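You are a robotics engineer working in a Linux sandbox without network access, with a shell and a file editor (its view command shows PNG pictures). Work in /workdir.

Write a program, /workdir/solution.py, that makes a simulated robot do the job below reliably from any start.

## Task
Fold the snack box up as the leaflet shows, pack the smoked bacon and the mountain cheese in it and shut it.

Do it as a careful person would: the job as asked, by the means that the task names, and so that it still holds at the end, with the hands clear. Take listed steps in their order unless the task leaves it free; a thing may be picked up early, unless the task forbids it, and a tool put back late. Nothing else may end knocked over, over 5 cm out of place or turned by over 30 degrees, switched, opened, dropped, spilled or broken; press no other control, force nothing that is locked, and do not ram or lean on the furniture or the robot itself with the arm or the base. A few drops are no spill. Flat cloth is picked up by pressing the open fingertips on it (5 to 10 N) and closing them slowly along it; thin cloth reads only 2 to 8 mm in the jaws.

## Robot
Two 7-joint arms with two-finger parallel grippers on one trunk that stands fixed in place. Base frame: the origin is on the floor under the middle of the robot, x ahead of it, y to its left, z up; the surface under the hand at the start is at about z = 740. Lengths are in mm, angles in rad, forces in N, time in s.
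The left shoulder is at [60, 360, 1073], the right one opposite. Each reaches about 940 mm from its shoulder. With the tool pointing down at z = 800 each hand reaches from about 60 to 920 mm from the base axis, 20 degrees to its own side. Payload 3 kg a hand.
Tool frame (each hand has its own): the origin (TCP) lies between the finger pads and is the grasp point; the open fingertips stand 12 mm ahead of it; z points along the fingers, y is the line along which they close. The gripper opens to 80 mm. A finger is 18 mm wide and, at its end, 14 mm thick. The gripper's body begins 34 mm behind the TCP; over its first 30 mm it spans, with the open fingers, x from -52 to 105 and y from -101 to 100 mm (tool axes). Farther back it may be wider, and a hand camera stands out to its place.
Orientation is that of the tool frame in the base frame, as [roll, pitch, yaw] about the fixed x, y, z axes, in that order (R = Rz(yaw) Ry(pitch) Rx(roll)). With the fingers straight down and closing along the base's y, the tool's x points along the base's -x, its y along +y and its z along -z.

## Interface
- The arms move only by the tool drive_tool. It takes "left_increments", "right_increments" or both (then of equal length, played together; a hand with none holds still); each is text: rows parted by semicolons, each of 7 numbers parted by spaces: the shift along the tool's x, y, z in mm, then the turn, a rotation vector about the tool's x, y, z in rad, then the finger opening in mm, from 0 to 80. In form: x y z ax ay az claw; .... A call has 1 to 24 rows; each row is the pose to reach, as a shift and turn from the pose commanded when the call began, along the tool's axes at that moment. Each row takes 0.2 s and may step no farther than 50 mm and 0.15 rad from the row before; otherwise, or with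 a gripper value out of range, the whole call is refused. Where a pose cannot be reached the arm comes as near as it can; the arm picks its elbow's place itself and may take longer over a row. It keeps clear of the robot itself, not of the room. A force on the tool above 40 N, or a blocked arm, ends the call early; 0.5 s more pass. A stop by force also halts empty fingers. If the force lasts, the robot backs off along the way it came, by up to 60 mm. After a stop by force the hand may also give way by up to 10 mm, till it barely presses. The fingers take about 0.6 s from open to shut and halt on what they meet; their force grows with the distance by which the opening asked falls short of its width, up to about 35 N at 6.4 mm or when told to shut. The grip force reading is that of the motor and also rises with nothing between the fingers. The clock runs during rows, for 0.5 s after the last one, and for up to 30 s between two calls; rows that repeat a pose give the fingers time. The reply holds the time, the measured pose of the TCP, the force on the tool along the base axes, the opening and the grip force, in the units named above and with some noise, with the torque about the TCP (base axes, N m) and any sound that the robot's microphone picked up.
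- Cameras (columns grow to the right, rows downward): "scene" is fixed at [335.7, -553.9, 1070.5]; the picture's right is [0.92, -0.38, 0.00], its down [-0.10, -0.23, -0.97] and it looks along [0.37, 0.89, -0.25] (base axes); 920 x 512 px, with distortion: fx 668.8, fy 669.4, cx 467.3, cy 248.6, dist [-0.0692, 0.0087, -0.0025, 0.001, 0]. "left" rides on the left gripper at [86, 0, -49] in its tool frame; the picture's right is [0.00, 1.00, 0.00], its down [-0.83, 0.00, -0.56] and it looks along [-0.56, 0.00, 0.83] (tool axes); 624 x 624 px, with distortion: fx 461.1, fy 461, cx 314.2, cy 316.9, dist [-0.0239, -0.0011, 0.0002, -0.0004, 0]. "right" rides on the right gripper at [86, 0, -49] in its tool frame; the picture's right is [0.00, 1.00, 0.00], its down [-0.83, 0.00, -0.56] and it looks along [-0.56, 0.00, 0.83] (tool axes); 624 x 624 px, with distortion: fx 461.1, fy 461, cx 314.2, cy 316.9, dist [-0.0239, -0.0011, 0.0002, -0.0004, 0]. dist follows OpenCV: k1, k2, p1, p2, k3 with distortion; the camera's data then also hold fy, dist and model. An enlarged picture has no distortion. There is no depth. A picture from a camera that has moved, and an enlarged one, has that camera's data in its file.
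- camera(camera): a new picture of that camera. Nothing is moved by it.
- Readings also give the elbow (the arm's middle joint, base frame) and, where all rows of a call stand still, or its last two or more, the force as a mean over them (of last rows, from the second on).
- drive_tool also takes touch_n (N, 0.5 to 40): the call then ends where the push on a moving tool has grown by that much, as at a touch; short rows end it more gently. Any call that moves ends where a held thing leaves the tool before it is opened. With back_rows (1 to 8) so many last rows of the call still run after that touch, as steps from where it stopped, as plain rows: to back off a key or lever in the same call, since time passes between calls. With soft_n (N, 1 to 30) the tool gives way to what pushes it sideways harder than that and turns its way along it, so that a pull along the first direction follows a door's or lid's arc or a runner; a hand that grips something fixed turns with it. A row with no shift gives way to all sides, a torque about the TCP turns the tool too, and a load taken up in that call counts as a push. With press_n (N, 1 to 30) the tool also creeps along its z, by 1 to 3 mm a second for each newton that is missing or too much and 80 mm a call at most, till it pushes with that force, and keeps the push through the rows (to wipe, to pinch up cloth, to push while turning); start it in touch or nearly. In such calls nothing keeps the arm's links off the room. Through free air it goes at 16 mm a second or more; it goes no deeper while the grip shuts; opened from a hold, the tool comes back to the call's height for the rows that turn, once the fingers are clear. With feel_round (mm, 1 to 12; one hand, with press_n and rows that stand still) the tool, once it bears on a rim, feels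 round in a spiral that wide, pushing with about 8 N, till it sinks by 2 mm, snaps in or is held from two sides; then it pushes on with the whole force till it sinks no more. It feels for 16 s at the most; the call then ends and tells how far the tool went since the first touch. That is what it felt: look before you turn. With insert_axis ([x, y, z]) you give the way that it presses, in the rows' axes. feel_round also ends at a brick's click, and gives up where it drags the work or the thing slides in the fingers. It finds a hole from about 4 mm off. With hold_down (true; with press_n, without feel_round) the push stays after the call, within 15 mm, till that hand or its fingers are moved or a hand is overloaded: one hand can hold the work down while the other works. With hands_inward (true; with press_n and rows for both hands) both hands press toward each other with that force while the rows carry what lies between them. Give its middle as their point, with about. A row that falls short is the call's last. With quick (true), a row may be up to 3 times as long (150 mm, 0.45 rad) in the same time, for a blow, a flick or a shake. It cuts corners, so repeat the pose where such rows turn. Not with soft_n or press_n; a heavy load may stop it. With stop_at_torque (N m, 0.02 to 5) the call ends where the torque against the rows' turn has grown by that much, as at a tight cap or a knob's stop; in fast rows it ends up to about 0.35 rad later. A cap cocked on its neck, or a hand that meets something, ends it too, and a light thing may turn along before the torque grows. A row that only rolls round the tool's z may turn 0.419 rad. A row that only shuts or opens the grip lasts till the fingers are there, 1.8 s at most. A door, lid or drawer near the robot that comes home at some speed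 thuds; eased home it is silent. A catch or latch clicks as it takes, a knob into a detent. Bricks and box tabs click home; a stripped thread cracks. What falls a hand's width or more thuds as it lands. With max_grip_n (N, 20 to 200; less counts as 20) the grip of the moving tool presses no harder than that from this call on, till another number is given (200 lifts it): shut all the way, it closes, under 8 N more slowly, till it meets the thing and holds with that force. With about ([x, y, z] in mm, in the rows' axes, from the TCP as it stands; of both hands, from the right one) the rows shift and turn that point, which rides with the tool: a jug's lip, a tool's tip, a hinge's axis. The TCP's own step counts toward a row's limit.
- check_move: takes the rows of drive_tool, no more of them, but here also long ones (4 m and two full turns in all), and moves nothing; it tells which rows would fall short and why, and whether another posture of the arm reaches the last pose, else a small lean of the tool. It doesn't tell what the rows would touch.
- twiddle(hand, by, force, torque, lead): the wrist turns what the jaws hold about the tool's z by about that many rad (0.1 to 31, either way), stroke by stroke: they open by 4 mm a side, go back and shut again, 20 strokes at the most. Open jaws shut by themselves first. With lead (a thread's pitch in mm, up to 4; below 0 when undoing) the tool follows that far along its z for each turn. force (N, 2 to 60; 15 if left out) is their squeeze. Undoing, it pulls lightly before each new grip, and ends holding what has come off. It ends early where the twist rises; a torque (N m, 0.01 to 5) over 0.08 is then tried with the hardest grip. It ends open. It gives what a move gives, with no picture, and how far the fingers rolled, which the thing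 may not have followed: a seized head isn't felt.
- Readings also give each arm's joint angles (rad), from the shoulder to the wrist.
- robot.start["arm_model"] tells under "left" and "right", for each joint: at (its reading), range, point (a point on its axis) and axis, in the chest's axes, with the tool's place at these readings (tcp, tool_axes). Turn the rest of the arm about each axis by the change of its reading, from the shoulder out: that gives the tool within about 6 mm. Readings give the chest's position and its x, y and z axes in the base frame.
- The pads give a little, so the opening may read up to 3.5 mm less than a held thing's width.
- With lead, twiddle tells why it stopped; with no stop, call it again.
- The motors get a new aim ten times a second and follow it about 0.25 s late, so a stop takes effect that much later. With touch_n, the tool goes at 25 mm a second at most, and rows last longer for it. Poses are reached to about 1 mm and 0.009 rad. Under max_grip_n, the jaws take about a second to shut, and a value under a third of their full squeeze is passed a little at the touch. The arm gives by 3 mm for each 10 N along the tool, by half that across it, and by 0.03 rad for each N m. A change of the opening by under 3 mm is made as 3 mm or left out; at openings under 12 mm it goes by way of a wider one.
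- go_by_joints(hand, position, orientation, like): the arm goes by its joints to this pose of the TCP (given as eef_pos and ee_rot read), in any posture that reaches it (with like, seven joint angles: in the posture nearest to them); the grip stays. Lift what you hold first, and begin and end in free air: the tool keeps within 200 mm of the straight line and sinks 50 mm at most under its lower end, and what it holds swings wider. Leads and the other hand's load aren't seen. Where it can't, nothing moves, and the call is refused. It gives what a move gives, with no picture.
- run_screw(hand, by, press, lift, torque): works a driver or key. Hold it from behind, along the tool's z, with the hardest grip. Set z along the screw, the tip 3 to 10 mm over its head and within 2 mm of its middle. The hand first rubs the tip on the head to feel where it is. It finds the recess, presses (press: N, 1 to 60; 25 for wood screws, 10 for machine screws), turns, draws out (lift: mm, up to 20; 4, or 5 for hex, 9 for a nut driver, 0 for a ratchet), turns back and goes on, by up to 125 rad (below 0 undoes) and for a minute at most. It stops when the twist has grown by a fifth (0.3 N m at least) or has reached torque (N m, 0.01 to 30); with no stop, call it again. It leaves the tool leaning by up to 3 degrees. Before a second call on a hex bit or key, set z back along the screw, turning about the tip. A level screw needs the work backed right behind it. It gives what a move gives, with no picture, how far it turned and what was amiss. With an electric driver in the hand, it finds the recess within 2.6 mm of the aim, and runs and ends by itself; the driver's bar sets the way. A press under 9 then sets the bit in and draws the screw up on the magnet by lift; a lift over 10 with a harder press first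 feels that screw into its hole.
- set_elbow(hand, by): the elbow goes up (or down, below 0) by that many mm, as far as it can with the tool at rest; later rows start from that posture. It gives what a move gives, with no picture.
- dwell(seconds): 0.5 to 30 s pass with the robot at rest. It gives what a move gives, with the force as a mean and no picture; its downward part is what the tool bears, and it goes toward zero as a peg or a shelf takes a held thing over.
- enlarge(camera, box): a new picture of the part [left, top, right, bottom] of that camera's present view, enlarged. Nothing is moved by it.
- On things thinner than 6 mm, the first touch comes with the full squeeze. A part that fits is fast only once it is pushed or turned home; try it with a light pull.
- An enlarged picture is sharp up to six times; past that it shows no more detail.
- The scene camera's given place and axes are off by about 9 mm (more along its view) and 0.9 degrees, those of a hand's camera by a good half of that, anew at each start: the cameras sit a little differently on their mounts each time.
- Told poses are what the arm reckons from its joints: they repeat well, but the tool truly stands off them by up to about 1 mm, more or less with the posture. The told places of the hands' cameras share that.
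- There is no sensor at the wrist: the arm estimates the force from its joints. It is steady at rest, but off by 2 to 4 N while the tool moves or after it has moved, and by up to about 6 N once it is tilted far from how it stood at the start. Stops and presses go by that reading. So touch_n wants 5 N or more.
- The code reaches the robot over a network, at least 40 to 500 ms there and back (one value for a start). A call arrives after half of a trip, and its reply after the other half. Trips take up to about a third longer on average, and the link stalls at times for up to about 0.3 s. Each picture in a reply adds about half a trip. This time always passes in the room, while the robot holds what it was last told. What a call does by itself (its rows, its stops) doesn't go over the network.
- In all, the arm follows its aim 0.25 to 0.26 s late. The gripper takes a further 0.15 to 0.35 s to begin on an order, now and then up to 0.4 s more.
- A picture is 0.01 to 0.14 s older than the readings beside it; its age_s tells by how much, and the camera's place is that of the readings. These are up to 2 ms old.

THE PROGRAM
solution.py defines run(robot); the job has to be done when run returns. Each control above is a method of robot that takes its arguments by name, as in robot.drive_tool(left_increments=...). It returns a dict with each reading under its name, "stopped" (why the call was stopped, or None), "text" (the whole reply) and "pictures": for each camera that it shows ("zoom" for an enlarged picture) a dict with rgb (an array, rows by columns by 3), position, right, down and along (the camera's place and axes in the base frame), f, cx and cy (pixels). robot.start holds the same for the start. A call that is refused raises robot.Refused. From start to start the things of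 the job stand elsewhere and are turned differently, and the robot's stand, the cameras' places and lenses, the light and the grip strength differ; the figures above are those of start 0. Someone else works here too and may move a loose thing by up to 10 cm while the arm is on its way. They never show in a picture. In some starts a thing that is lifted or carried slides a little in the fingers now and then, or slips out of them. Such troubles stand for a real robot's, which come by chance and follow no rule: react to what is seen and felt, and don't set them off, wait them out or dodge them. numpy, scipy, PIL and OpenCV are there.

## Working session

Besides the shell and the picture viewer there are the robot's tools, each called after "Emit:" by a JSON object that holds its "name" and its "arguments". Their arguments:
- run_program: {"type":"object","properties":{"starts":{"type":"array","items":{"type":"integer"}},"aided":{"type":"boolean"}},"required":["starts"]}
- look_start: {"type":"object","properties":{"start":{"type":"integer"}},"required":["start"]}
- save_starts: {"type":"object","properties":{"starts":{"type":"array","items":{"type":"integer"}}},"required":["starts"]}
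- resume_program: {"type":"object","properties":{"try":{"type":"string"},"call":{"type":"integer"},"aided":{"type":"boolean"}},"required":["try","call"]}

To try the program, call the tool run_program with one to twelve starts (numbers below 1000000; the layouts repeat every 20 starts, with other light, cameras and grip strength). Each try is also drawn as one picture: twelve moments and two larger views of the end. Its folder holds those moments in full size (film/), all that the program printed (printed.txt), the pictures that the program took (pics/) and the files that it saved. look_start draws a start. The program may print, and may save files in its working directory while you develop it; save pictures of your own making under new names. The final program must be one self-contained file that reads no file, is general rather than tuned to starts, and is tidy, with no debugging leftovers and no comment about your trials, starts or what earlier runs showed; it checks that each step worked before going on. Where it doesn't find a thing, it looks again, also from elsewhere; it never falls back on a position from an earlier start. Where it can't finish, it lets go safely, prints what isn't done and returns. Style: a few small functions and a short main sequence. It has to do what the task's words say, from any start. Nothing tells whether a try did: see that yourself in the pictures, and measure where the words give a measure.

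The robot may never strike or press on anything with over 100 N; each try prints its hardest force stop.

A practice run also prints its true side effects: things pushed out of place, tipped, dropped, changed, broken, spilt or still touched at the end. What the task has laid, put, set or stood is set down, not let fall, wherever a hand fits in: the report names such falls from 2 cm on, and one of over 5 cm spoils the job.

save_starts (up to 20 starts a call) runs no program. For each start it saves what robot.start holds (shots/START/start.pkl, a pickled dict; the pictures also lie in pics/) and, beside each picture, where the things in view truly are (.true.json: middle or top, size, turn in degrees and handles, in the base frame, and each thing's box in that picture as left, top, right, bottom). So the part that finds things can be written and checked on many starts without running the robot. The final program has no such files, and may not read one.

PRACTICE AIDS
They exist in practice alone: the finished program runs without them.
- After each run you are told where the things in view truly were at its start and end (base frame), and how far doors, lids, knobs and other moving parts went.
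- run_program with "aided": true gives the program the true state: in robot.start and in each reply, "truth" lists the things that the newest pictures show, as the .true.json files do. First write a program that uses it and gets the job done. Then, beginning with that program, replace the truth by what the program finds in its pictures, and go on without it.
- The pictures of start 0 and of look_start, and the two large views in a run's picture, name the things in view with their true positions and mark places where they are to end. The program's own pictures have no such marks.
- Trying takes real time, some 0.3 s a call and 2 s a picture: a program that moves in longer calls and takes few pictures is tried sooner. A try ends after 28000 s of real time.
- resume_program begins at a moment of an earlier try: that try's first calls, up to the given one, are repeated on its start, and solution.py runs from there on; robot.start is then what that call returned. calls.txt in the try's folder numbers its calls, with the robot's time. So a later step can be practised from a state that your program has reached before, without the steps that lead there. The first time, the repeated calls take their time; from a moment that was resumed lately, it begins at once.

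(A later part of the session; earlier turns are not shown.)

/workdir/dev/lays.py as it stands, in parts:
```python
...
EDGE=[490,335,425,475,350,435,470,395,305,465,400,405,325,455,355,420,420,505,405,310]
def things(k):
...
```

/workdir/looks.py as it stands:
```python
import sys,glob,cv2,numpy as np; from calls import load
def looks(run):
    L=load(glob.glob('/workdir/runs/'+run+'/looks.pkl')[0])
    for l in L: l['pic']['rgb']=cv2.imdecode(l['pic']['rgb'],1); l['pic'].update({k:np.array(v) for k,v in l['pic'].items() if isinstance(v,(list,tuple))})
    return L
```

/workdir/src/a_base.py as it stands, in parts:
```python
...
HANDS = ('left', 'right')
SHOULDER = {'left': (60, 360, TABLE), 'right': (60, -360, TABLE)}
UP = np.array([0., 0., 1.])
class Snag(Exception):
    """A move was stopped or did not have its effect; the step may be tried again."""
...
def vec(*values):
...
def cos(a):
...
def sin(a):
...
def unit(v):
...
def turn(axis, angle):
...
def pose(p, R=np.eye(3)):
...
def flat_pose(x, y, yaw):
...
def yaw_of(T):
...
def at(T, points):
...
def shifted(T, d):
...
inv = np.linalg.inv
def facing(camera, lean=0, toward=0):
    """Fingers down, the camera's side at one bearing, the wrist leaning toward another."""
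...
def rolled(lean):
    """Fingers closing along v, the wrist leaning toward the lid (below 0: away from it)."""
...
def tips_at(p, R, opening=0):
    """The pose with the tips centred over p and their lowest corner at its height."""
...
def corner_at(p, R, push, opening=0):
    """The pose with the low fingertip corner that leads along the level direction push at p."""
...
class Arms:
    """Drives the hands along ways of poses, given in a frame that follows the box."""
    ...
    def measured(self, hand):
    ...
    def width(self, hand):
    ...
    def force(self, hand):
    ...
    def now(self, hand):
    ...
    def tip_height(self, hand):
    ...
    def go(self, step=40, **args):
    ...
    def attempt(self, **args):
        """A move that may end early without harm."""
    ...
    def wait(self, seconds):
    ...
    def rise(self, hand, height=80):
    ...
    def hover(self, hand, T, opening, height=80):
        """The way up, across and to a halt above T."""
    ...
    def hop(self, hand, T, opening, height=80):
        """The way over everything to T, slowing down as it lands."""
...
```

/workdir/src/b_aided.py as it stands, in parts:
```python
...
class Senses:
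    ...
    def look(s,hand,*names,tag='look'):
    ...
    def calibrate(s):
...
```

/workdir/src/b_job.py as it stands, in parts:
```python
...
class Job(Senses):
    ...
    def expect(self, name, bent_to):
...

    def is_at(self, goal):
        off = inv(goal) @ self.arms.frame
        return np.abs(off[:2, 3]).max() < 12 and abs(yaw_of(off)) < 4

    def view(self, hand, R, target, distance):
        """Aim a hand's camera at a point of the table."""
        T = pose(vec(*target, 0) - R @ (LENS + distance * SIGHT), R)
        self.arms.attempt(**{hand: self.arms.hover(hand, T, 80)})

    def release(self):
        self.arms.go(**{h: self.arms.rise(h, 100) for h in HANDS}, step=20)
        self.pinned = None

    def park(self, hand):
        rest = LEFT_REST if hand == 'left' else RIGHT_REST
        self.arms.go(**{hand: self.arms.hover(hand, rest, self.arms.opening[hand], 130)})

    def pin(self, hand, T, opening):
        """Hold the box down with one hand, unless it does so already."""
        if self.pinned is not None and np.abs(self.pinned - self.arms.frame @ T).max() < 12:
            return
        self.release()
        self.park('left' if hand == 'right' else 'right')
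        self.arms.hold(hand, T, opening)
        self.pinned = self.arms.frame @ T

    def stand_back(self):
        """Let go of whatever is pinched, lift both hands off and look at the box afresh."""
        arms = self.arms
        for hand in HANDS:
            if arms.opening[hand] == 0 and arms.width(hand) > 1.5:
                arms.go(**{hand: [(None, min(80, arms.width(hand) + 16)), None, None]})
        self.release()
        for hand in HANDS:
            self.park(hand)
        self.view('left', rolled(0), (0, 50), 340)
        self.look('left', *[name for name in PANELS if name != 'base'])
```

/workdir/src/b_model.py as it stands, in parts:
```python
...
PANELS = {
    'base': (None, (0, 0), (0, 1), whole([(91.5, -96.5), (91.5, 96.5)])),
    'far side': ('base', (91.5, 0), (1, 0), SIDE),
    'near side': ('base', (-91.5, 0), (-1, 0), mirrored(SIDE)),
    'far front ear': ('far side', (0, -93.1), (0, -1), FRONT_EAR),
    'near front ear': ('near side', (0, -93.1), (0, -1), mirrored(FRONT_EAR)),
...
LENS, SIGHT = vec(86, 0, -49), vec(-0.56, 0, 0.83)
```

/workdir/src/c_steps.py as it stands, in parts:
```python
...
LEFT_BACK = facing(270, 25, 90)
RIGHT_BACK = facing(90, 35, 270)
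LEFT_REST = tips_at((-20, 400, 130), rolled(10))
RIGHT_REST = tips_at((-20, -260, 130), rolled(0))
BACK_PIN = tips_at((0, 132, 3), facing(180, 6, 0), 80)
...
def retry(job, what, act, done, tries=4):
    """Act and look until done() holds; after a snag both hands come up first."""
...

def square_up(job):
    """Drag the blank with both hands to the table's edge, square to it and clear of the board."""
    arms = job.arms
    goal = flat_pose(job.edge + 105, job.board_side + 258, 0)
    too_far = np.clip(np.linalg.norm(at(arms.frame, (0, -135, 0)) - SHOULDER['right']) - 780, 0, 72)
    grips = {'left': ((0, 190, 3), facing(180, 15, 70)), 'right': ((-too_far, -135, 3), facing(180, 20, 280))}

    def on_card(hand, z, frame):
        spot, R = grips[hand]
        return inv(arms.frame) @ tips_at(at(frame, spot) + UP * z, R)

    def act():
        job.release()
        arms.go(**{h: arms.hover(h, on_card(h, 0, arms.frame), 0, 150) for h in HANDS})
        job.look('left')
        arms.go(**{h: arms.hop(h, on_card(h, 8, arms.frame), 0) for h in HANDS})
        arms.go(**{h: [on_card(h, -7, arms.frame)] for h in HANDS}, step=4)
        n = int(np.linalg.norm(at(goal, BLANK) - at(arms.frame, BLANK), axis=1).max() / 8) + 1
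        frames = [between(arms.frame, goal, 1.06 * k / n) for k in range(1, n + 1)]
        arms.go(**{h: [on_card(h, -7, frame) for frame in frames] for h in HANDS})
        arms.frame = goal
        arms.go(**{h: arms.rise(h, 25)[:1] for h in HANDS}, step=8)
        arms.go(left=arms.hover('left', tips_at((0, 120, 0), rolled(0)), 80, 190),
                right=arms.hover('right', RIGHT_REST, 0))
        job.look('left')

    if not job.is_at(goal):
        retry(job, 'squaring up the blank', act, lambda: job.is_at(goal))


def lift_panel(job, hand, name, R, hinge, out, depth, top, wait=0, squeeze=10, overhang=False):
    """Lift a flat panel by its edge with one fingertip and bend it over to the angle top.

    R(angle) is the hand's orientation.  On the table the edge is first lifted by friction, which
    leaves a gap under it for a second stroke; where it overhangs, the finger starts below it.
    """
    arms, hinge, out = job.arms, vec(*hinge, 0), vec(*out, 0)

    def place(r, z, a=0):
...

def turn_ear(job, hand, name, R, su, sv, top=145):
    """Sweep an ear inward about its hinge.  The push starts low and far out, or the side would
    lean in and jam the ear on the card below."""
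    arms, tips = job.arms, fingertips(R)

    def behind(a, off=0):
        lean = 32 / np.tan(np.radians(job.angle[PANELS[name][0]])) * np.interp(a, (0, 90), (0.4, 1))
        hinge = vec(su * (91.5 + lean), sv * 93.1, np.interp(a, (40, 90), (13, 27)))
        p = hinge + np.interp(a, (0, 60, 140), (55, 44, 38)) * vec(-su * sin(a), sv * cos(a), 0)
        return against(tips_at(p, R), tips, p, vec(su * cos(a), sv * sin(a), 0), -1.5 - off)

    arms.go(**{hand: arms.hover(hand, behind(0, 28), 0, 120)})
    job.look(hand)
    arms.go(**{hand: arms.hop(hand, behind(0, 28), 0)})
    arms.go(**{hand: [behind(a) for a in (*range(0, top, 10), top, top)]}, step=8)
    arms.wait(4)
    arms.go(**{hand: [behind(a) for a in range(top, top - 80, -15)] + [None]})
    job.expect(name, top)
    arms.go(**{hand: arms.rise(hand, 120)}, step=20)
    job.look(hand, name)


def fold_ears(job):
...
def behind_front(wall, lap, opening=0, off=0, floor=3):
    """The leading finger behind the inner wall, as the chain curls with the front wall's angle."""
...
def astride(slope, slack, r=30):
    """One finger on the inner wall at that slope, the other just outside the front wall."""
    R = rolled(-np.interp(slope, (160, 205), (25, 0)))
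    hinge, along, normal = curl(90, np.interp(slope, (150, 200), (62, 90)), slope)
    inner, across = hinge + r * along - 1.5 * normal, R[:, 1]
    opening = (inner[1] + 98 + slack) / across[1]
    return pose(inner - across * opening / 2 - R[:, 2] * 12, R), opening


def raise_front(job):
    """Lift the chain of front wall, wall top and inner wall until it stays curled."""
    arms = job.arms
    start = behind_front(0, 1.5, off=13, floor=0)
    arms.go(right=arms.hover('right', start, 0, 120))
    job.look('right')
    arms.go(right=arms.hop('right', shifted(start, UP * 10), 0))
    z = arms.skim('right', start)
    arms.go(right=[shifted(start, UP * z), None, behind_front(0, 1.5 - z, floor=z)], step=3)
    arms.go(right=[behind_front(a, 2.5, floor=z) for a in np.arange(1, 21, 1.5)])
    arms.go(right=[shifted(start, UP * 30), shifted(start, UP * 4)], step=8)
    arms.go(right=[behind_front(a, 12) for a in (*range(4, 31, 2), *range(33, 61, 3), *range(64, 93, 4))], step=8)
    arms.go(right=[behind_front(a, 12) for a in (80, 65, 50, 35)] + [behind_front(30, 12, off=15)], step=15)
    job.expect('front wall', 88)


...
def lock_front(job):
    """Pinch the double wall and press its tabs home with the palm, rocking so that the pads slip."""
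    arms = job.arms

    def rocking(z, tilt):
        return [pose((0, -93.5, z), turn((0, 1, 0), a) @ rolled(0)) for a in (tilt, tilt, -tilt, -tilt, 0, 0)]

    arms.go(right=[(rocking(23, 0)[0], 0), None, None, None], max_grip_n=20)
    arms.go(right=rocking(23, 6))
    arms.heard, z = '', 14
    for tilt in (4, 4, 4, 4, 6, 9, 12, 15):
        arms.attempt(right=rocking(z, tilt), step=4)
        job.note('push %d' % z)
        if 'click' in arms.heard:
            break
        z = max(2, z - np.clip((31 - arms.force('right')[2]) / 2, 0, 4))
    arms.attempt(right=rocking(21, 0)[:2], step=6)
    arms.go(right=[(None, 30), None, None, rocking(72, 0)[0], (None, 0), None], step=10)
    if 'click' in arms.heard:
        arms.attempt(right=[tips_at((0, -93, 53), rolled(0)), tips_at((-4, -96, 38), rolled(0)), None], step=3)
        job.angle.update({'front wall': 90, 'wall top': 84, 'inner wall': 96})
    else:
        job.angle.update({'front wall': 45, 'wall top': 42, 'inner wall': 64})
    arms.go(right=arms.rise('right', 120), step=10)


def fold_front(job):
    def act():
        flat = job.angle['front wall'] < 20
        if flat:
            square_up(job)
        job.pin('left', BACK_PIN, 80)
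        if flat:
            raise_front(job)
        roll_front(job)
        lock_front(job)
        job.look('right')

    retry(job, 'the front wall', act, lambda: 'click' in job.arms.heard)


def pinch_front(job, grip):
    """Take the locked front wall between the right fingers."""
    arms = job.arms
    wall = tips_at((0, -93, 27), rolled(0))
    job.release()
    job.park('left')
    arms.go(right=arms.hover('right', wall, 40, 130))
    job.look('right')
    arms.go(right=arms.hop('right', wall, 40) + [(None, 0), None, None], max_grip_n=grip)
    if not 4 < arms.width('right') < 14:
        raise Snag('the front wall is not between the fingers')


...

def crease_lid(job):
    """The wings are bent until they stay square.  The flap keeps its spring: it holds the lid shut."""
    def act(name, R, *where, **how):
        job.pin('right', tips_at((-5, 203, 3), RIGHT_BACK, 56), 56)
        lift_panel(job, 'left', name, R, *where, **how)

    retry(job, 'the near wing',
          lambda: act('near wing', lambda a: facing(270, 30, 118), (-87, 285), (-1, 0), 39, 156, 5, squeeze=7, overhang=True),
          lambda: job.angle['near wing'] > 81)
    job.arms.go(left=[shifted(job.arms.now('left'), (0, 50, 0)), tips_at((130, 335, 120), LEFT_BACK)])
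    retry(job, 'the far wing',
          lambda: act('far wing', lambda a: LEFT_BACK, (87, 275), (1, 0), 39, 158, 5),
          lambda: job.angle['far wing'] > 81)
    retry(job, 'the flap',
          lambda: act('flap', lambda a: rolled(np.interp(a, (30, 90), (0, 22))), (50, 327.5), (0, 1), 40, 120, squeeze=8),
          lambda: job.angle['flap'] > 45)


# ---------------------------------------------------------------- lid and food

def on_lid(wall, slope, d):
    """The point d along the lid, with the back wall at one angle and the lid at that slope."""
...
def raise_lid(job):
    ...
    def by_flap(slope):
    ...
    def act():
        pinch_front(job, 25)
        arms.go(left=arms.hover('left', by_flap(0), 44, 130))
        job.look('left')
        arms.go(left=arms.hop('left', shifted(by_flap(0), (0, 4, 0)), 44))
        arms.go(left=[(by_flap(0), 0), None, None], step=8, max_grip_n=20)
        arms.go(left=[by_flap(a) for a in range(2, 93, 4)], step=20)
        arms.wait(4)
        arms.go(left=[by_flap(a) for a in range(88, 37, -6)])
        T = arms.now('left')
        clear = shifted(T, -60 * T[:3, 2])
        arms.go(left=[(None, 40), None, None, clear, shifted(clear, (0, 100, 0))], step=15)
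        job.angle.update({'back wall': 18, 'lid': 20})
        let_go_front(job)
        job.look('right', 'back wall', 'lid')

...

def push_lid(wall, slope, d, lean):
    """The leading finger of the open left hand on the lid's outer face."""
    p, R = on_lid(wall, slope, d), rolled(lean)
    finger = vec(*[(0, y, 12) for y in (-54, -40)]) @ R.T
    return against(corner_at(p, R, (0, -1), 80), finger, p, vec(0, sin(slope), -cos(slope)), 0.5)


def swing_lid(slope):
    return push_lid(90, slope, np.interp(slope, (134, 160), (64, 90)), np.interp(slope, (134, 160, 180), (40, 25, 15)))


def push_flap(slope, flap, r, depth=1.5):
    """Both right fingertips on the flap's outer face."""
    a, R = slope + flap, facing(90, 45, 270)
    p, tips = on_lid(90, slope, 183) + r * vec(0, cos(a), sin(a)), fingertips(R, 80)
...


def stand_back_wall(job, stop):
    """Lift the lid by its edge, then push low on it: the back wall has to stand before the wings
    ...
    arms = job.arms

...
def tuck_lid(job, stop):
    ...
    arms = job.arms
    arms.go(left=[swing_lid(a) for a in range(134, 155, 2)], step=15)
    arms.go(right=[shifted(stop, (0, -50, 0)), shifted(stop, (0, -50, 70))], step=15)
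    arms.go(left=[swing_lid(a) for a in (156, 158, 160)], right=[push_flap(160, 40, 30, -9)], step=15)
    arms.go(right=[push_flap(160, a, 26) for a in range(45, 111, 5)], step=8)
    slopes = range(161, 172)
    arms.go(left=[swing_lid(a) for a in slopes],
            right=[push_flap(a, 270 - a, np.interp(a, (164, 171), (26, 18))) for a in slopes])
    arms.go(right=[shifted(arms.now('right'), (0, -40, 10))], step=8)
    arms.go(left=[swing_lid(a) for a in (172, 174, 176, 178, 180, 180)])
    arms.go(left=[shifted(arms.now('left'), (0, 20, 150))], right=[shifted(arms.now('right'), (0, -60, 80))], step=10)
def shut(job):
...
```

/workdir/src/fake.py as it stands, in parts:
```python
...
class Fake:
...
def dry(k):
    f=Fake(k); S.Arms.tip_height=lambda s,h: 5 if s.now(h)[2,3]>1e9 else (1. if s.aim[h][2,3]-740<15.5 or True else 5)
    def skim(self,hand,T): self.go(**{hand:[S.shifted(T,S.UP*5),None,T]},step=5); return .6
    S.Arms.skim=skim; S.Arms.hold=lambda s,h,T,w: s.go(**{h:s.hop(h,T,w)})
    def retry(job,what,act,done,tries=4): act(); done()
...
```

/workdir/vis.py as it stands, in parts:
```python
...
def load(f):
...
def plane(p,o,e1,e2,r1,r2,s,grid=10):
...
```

View /workdir/view/m.png

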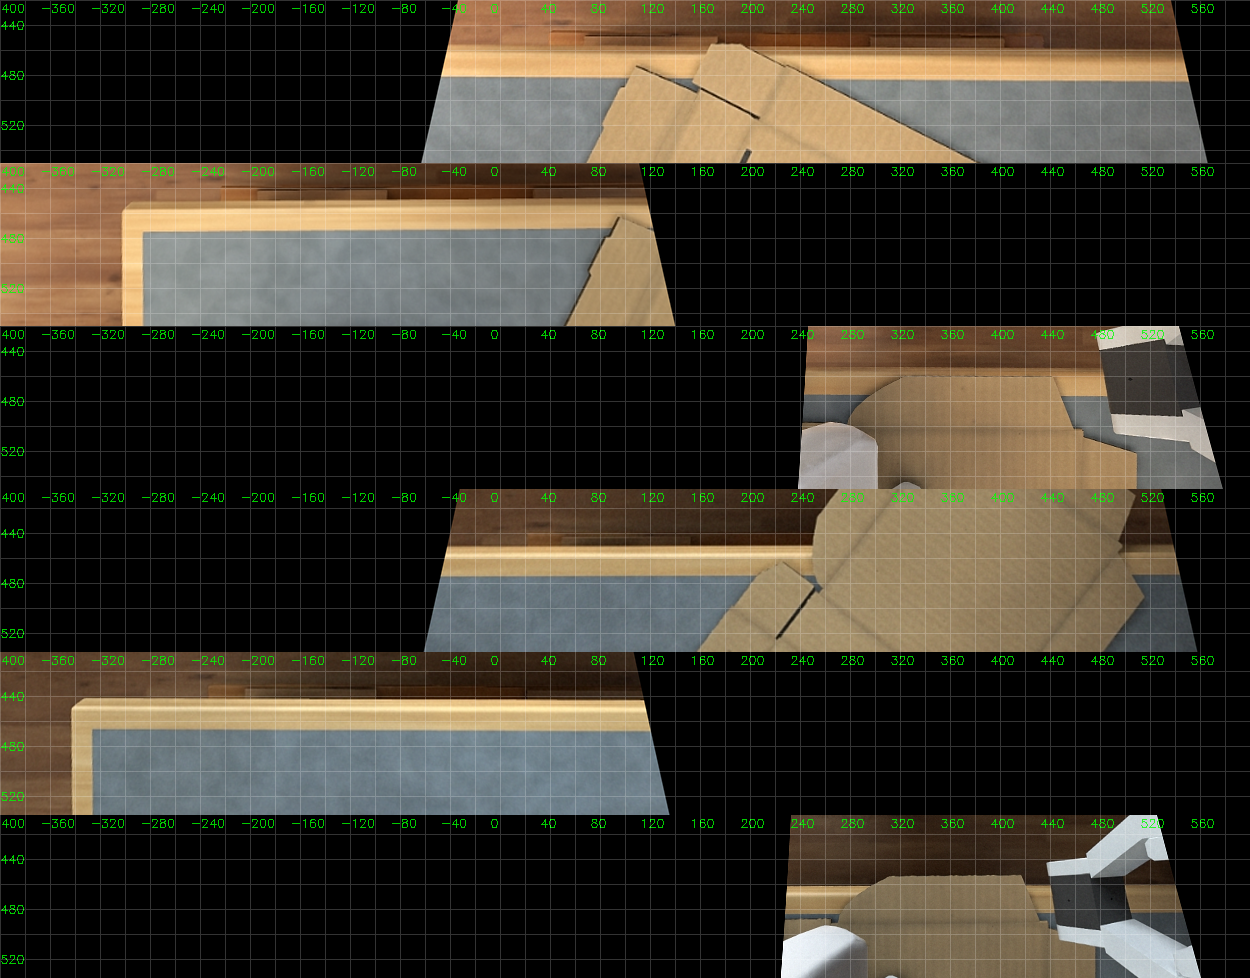

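```bash
cd /workdir
python ang.py 057_start3 240 256 'back wall,lid,lid flap,left lid wing,right lid wing,left back ear,right back ear' | sed 's/ w80//g'; python calls.py 057_start3 243 254 | awk '{printf "%s ",$NF}'; ls runs/057_start3/film
```

```text
240 stand_back_wall [None, 18.6, 59.6, 89.8, None, None, 83.0] box 569 112 741 r 569.0 -3.8 788.2 | -1 1 1 w79
241 stand_back_wall [None, 18.5, 59.6, None, None, 83.1, 83.0] box 569 114 742 r 569.4 1.2 788.0 | -1 -0 1 w79
242 stand_back_wall [None, 35.5, 66.7, 89.8, 88.8, None, None] box 569 112 742 l 572.9 458.9 788.0 | 1 8 5
243 stand_back_wall [None, 44.1, 60.1, 89.8, 88.8, None, None] box 569 115 741 l 570.8 293.7 905.4 | 2 2 1
244 stand_back_wall [39.3, 57.9, None, 89.8, 88.8, 84.4, 84.4] box 569 115 741 l 570.7 292.9 794.3 | 1 3 3
245 stand_back_wall [90.5, 47.8, 59.4, 89.8, 88.8, 90.0, 90.0] box 569 114 741 l 569.5 212.0 808.8 | 2 2 1
246 tuck_lid [90.5, 65.7, 59.4, 89.8, 88.8, 90.0, 90.0] box 569 114 741 l 569.9 186.7 811.1 | 1 3 1
247 tuck_lid [90.5, 66.0, 59.4, 89.8, 88.8, 90.0, 90.0] box 569 114 741 r 568.7 -48.0 858.2 | 0 2 -1 w79
248 tuck_lid [90.5, 71.2, 59.4, 89.8, 88.8, 90.0, 90.0] box 568 112 741 l 569.1 178.8 808.4 | 4 1 0 r 569.0 -4.4 862.1 | -1 2 2 w79
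249 tuck_lid [86.0, 79.6, 70.6, 89.7, 88.8, 89.2, 89.2] box 569 113 741 r 570.1 18.7 835.7 | -3 -7 2 w79
250 tuck_lid [88.1, 85.9, 54.9, 89.4, 88.8, 89.4, 89.4] box 569 113 741 l 570.3 178.3 800.2 | 2 5 6 r 570.4 12.1 809.7 | 0 -2 1 w79
251 tuck_lid [89.9, 82.8, 54.9, 89.4, 88.8, 90.2, 90.2] box 569 111 741 r 568.9 -25.1 819.2 | -1 1 0 w79
252 tuck_lid [90.6, 86.7, 32.0, 89.4, 88.8, 90.8, 90.9] box 569 111 741 l 569.7 174.5 794.9 | -3 2 12
253 tuck_lid [62.6, 57.9, 46.8, 89.4, 88.8, None, 87.4] box 569 111 741 l 569.1 194.5 939.1 | 1 1 -2 r 568.7 -85.4 898.4 | -0 2 0 w79
254 shut [63.1, 60.2, 52.1, 89.4, 88.8, 87.4, 87.4] box 569 111 741 l 569.2 172.9 951.2 | 2 1 1 r 548.2 -147.7 882.4 | -1 2 0 w79
255 wait [63.1, 60.3, 52.1, 89.4, 88.8, 87.4, 87.4] box 569 111 741
244(7,7) 225(7,7) 143(7,7) 99(7,7) 160(7,7) 88(7,7) 58(7,7) 48(7,7) 86(7,7) 81(7,7) 152(7,7) 122(7,7) 00_0s.png
01_30s.png
02_68s.png
03_95s.png
04_130s.png
05_167s.png
06_242s.png
07_302s.png
08_376s.png
09_472s.png
10_652s.png
11_742s.png
```

```bash
cd /workdir
python - <<'E'
s=open('src/a_base.py').read()
old=s[s.index("    def skim(self"):]
new='''    def catch_edge(self, hand, place, inward, push=16):
        """Press a fingertip that skims the table against the card's edge, hard enough to lift it
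        by friction.  place(squeeze, z) gives the poses; returns the two values that do it."""
        self.go(**{hand: self.hop(hand, place(-6, 10), 0)})
        self.go(**{hand: [place(-6, 5), None]}, step=5)
        sag, free = self.tip_height(hand) - 5, self.force(hand)
        self.go(**{hand: [place(-6, -2), None]}, step=4)
        floor = self.tip_height(hand)
        if floor > 2.2:
            raise Snag('the %s finger did not land on the table' % hand)
        z = floor + 0.3 - sag
        self.go(**{hand: [place(-6, z), None, place(7, z)]}, step=3)
        squeeze = np.clip(7 * push / max((free - self.force(hand)) @ inward, 1), 6, 14)
        z -= np.clip((self.tip_height(hand) - floor - 0.3) * squeeze / 7, -1, 4)
        self.go(**{hand: [place(squeeze, z)]}, step=3)
        return squeeze, z

    def elbow_up(self, hand):
        """Swing the elbow back above the arm, where it is out of the other arm's way."""
        reach = self.aim[hand][:3, 3] - SHOULDER[hand]
        aside = unit(np.cross(UP, reach)) @ (self.reply[hand + '_elbow'] - vec(*SHOULDER[hand]))
        if abs(aside) > 70:
            self.reply = self.robot.set_elbow(hand=hand, by=300)
            self.aim[hand] = self.measured(hand)
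'''
s=s.replace(old,new)
open('src/a_base.py','w').write(s)

s=open('src/b_model.py').read()
s+='''

def panel_poses(angle):
    """Where each panel has gone from its place on the flat blank."""
    poses = {}
    for name, (parent, point, lead, _) in PANELS.items():
        R, pivot = turn((lead[1], -lead[0], 0), angle[name]), vec(*point, 1.5)
        poses[name] = poses.get(parent, np.eye(4)) @ pose(pivot - R @ pivot, R)
    return poses


def outline(name, z=1.5):
    return np.c_[PANELS[name][3], np.full(len(PANELS[name][3]), z)]
'''
open('src/b_model.py','w').write(s)

s=open('src/b_job.py').read()
old=s[s.index("    def is_at"):s.index("    def pin(")]
new='''    def is_at(self, goal):
        off = inv(goal) @ self.arms.frame
        return np.abs(off[:2, 3]).max() < 10 and abs(yaw_of(off)) < 3.5

    def headroom(self):
        """A height at which the fingertips pass over all of the box."""
        return max(100, 35 + max(at(T, outline(name))[:, 2].max() for name, T in panel_poses(self.angle).items()))

    def view(self, hand, R, target, distance):
        """Aim a hand's camera at a point of the table."""
        T = pose(vec(*target, 0) - R @ (LENS + distance * SIGHT), R)
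        self.arms.attempt(**{hand: self.arms.hover(hand, T, 80)})

    def release(self):
        self.arms.attempt(**{h: self.arms.rise(h, 100) for h in HANDS}, step=20)
        self.pinned = None

    def park(self, hand):
        arms, rest = self.arms, LEFT_REST if hand == 'left' else RIGHT_REST
        height = self.headroom()
        arms.attempt(**{hand: arms.rise(hand, height) + arms.hover(hand, rest, arms.opening[hand], height)[2:]})
        arms.elbow_up(hand)

'''
s=s.replace(old,new)
s=s.replace("""        self.park('left' if hand == 'right' else 'right')
""","""        self.park('left' if hand == 'right' else 'right')
        self.arms.elbow_up(hand)
""")
s=s.replace("self.view('left', rolled(0), (0, 50), 340)","self.view('left', rolled(0), (0, 50), 240 + self.headroom() * 1.2)")
open('src/b_job.py','w').write(s)

s=open('src/c_steps.py').read()
s=s.replace("LEFT_REST = tips_at((-20, 400, 130), rolled(10))","LEFT_REST = tips_at((0, 420, 130), rolled(10))").replace("RIGHT_REST = tips_at((-20, -260, 130)","RIGHT_REST = tips_at((0, -260, 130)")
s=s.replace('''def square_up(job):
    """Drag the blank with both hands to the table's edge, square to it and clear of the board."""
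    arms = job.arms
    goal = flat_pose(job.edge + 105, job.board_side + 258, 0)
''','''def roomy(job, x, least):
    """x, or if that leaves the arms no room at the near side, a place well in from the table's edge."""
    return x if x > least else np.clip(495, job.edge + 160, job.edge + 200)


def square_up(job, x):
    """Drag the blank with both hands to x, square to the table and clear of the board."""
    arms = job.arms
    goal = flat_pose(x, job.board_side + 258, 0)
''')
old=s[s.index("def lift_panel"):s.index("def turn_ear")]
new='''def lift_panel(job, hand, name, R, hinge, out, depth, top, wait=0, overhang=False):
    """Lift a flat panel by its edge with one fingertip and bend it over to the angle top.

    R(angle) is the hand's orientation.  On the table the edge is first lifted by friction, which
    leaves a gap under it for a second stroke; where it overhangs, the finger starts below it.
    """
    arms, hinge, out = job.arms, vec(*hinge, 0), vec(*out, 0)

    def place(r, z, a=0):
        return corner_at(hinge + out * r + UP * z, R(a), -out)

    def under(a, lap, floor, squeeze=3):
        if a > 90:
            return place((depth - 10) * cos(a) - 1.5 * sin(a), 1.5 + (depth - 12.5) * sin(a) + 1.5 * cos(a), a)
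        lap = np.interp(a, (30, 80), (lap, 11))
        ramp = min(R(a)[:, 2] @ out / R(a)[2, 2], cos(a) / sin(a + 0.1))
        r = depth * cos(a) + 1.5 * sin(a) - np.interp(a, (25, 60), (squeeze, 3)) - lap * ramp
        return place(r, max(depth * sin(a) - lap, floor), a)

    def stroke(end, *how):
        return [under(a, *how) for a in np.arange(4, end, 190 / depth)]

    above = shifted(place(depth + 6, 0), -120 * R(0)[:, 2])
    arms.go(**{hand: arms.hover(hand, above, 0)})
    job.look(hand, name)
    if overhang:
        arms.go(**{hand: arms.hop(hand, place(depth + 7, 10), 0, 70)})
        arms.go(**{hand: [place(depth + 7, -7), under(0, 7, -7, 7)]}, step=4)
        arms.go(**{hand: stroke(91, 7, -7, 7)})
    else:
        squeeze, z = arms.catch_edge(hand, lambda squeeze, z: place(depth - squeeze, z), -out)
        arms.go(**{hand: stroke(29, max(0.5, -z), z, squeeze)})
        arms.go(**{hand: [place(depth + 4, 15), place(depth + 4, 2), place(depth - squeeze + 1, z + 1.5)]}, step=5)
        arms.go(**{hand: stroke(91, 5, z + 1.5, squeeze - 1)})
    arms.go(**{hand: [under(a, 0, 0) for a in (*range(96, top, 6), top, top)]})
    if wait:
        arms.wait(wait)
    arms.go(**{hand: [under(a, 12, 0) for a in range(top, min(top - 75, top // 2 - 8), -10)]})
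    job.expect(name, top)
    arms.go(**{hand: arms.rise(hand, 65) + [above, None]}, step=20)
    job.look(hand, name)


def fold_sides(job):
    far_x = job.edge + 112
    near_x = roomy(job, far_x, 480)

    def far():
        square_up(job, far_x)
        job.pin('right', tips_at((-55, -25, 3), RIGHT_BACK, 80), 80)
        lift_panel(job, 'left', 'far side', lambda a: LEFT_BACK, (91.5, 25), (1, 0), 47.5, 154, 6)

    def near():
        square_up(job, near_x)
        job.pin('left', tips_at((-10, 56, 3), facing(180, 10, 0), 80), 80)
        R = facing(85, 32, 238) if near_x == far_x else facing(90, 32, 270)
        lift_panel(job, 'right', 'near side', lambda a: R, (-91.5, -60), (-1, 0), 47.5, 156, 6, near_x == far_x)

    retry(job, 'the far side', far, lambda: job.angle['far side'] > 76)
    retry(job, 'the near side', near, lambda: job.angle['near side'] > 76)
    return near_x


'''
s=s.replace(old,new)
s=s.replace("R = rolled(-np.interp(slope, (160, 205), (25, 0)))","R = rolled(-np.interp(slope, (200, 245), (25, 0)))")
old=s[s.index("    start = behind_front(0, 1.5, off=13"):s.index("    arms.go(right=[shifted(start, UP * 30)")]
new='''    start = behind_front(0, 1.5, off=13, floor=0)
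    arms.go(right=arms.hover('right', start, 0, 120))
    job.look('right')
    squeeze, z = arms.catch_edge('right', lambda squeeze, z: shifted(start, (0, 6 + squeeze, z)), (0, 1, 0), 11)
    arms.go(right=[behind_front(a, 2.5 - min(z, 0), off=(7 - squeeze) * (1 - a / 30), floor=z)
                   for a in np.arange(1, 21, 1.5)])
'''
s=s.replace(old,new)
old=s[s.index("    arms.attempt(right=rocking(21, 0)"):s.index("def crease_lid")]
new='''    if 'click' in arms.heard:
        let_go_front(job)
        job.angle.update({'front wall': 90, 'wall top': 84, 'inner wall': 96})
    else:
        arms.attempt(right=rocking(21, 0)[:2], step=6)
        arms.go(right=[(None, 50), None, None] + arms.rise('right', 130), step=10)
        job.angle.update({'front wall': 45, 'wall top': 42, 'inner wall': 64})


def fold_front(job, x):
    def act():
        flat = job.angle['front wall'] < 20
        if flat:
            square_up(job, x)
        job.pin('left', BACK_PIN, 80)
        if flat:
            raise_front(job)
        roll_front(job)
        lock_front(job)
        job.look('right')

    retry(job, 'the front wall', act, lambda: 'click' in job.arms.heard)


def on_front(z, tilt=0):
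    """The right hand astride the double wall; below z = 19 its palm bears on the wall's top."""
    return pose((0, -93.5, z), turn((0, 1, 0), tilt) @ rolled(0))


def pinch_front(job):
    """Take the locked front wall between the right fingers."""
    arms = job.arms
    job.release()
    job.park('left')
    arms.go(right=arms.hover('right', on_front(20), 40, 130))
    arms.elbow_up('right')
    job.look('right')
    arms.go(right=arms.hop('right', on_front(20), 40) + [(None, 0), None, None], max_grip_n=20)
    if not 4 < arms.width('right') < 14:
        raise Snag('the front wall is not between the fingers')


def let_go_front(job):
    """A pinch works the tabs upward, so the palm seats them as the hand leaves."""
    arms = job.arms
    arms.attempt(right=[on_front(16), (None, 30), None, None], step=6)
    arms.attempt(right=[(on_front(11), 30), None], step=3)
    push = max(arms.force('right')[2], 5)
    arms.attempt(right=[on_front(17.5 - np.clip(6.5 * 26 / push, 6.5, 14)), None], step=3)
    arms.go(right=[on_front(24)] + [on_front(142), None], step=12)


def slide_box(job, x):
    """Bring the box to x and close to the board, where the right hand reaches the lid."""
    arms = job.arms
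    goal = flat_pose(x, job.board_side + 120, 0)

    def act():
        pinch_front(job)
        arms.go(right=[inv(arms.frame) @ goal @ arms.now('right')], step=12)
        arms.frame = goal
        let_go_front(job)
        job.look('right')

    if not job.is_at(goal):
        retry(job, 'sliding the box', act, lambda: job.is_at(goal))


'''
s=s.replace(old,new)
s=s.replace("return [pose((0, -93.5, z), turn((0, 1, 0), a) @ rolled(0)) for a in","return [on_front(z, a) for a in")
old=s[s.index("def crease_lid"):s.index("# ---------------------------------------------------------------- lid and food")]
new='''def crease_lid(job):
    """The wings are bent until they stay square.  The flap keeps its spring: it holds the lid shut."""
    far_x = job.edge + 102
    near_x = roomy(job, far_x, 520)

    def crease(name, x, least, *how):
        def act():
            slide_box(job, x)
            job.pin('right', tips_at((-5, 203, 3), RIGHT_BACK, 56), 56)
            lift_panel(job, 'left', name, *how)

        retry(job, 'the ' + name, act, lambda: job.angle[name] > least)

    R = facing(270, 30, 118) if near_x == far_x else LEFT_BACK
    crease('far wing', far_x, 81, lambda a: LEFT_BACK, (87, 280), (1, 0), 39, 158, 5)
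    crease('near wing', near_x, 81, lambda a: R, (-87, 285), (-1, 0), 39, 156, 5, near_x == far_x)
    crease('flap', near_x, 45, lambda a: rolled(np.interp(a, (30, 90), (0, 22))), (35, 327.5), (0, 1), 40, 124)


'''
s=s.replace(old,new)
s=s.replace("pinch_front(job, 25)","pinch_front(job)")
s=s.replace("""        arms.go(left=arms.hover('left', by_flap(0), 44, 130))
        job.look('left')
        arms.go(left=arms.hop('left', shifted(by_flap(0), (0, 4, 0)), 44))
        arms.go(left=[(by_flap(0), 0), None, None], step=8, max_grip_n=20)
        arms.go(left=[by_flap(a) for a in range(2, 93, 4)], step=20)
""","""        start = job.angle['back wall'] + job.angle['lid']
        arms.go(left=arms.hover('left', by_flap(start), 44, 30 + job.headroom()))
        job.look('left')
        arms.go(left=arms.hop('left', shifted(by_flap(start), (0, 4, 0)), 44))
        arms.go(left=[(by_flap(start), 0), None, None], step=8, max_grip_n=20)
        arms.go(left=[by_flap(a) for a in np.arange(start + 2, 93, 4)], step=20)
""")
old=s[s.index("def push_flap"):s.index("def stand_back_wall")]
new='''def push_flap(slope, out, lap):
    """The right fingers, almost upright, against the edge of the flap as it stands out from plumb."""
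    edge = on_lid(90, slope, 183) - 40 * vec(0, sin(out), cos(out))
    return corner_at((0, edge[1] - 1.5 + 0.2 * lap, max(edge[2] - lap, 55)), facing(270, 12, 270), (0, 1), 60)


'''
s=s.replace(old,new)
s=s.replace("vec(0, sin(slope), -cos(slope)), 0.5)","vec(0, sin(slope), -cos(slope)), depth)").replace("def push_lid(wall, slope, d, lean):","def push_lid(wall, slope, d, lean, depth=0.5):")
s=s.replace("np.interp(slope, (134, 160, 180), (40, 25, 15)))","np.interp(slope, (134, 160, 180), (40, 25, 15)),\n                    np.interp(slope, (134, 160, 170, 180), (0.5, -1, -1, 1)))")
old=s[s.index("    arms.go(left=[swing_lid(a) for a in range(134, 155, 2)]"):s.index("    arms.go(left=[swing_lid(a) for a in (172")]
new='''    arms.go(left=[swing_lid(a) for a in range(134, 155, 2)], step=15)
    ready = shifted(push_flap(161, 60, 8), (0, -12, 0))
    arms.go(right=[shifted(stop, (0, -50, 0)), shifted(stop, (0, -60, 70)), None, (shifted(ready, (0, -90, 30)), 60), None])
    arms.go(left=[swing_lid(a) for a in (156, 158, 160, 161)], right=[ready, None], step=20)
    arms.go(right=[push_flap(161, a, np.interp(a, (0, 25), (0, 8))) for a in range(60, -7, -5)], step=8)
    slopes = range(162, 172)
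    arms.go(left=[swing_lid(a) for a in slopes], right=[push_flap(a, np.interp(a, (168, 171), (-5, 0)), 0) for a in slopes])
    arms.go(right=[shifted(arms.now('right'), (0, -40, 10))], step=8)
'''
s=s.replace(old,new)
s=s.replace("""        square_up(job)
        job.calibrate()
        fold_sides(job)
        fold_ears(job)
        fold_front(job)
        slide_box(job)
""","""        square_up(job, job.edge + 112)
        job.calibrate()
        x = fold_sides(job)
        fold_ears(job)
        fold_front(job, x)
""")
open('src/c_steps.py','w').write(s)
s=open('src/fake.py').read()
s=s.replace("    S.Arms.skim=skim;","    S.Arms.elbow_up=lambda s,h: None;")
open('src/fake.py','w').write(s)
E
cat > /tmp/a.py <<'E'
# true edges from the saved starts: grey boundary, camera bias removed with the truth of the scene
import sys,glob,pickle; sys.path[:0]=['/workdir','/workdir/dev']
from vis import *; from lays import *
for k in range(20):
    P=pickle.load(open(f'/workdir/shots/{k}/start.pkl','rb'))['pictures']; o=[]
    for c in ('left','right'):
        p={a:np.array(b) if isinstance(b,(list,tuple)) else b for a,b in P[c].items()}
        im=plane(p,(0,0,740),(0,1,0),(1,0,0),(-400,700),(200,700),2,0).astype(float)
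        ok=im.sum(2)>0; ch=np.log((im[...,2]+8)/(im[...,0]+8)); grey=ok&(ch<.12); wood=ok&(ch>.3)
        sc=(wood[:-6]&grey[6:]).sum(1); j=sc.argmax(); 
        g=np.where(ok[j:j+7].all(0)&wood[j]&grey[j+6])[0]
        if sc[j]>30:
            J=[j-6+np.argmax(ch[j-6:j+12,i]<.2) for i in g]; o.append(200+2*np.median(J)-1)
    print(k,EDGE[k],o,things(k)['snack box']['centre'][2],end=' | ')
E
python /tmp/a.py
```

```text
0 490 [np.float64(475.0)] 741.0 | 1 335 [np.float64(671.0)] 741.0 | 2 425 [np.float64(415.0)] 741.0 | 3 475 [np.float64(467.0), np.float64(467.0)] 741.0 | 4 350 [np.float64(377.0), np.float64(670.0)] 741.0 | 5 435 [np.float64(593.0)] 741.0 | 6 470 [np.float64(479.0), np.float64(593.0)] 741.0 | 7 395 [np.float64(415.0)] 741.0 | 8 305 [np.float64(491.0)] 741.0 | 9 465 [np.float64(485.0), np.float64(481.0)] 741.0 | 10 400 [np.float64(429.0), np.float64(671.0)] 741.0 | 11 405 [np.float64(423.0)] 741.0 | 12 325 [np.float64(687.0), np.float64(595.0)] 741.0 | 13 455 [np.float64(475.0), np.float64(467.0)] 741.0 | 14 355 [np.float64(549.0), np.float64(675.0)] 741.0 | 15 420 [np.float64(651.0)] 741.0 | 16 420 [np.float64(688.0)] 741.0 | 17 505 [np.float64(527.0)] 741.0 | 18 405 [np.float64(613.0)] 741.0 | 19 310 [np.float64(639.0), np.float64(669.0)] 741.0 | 
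```

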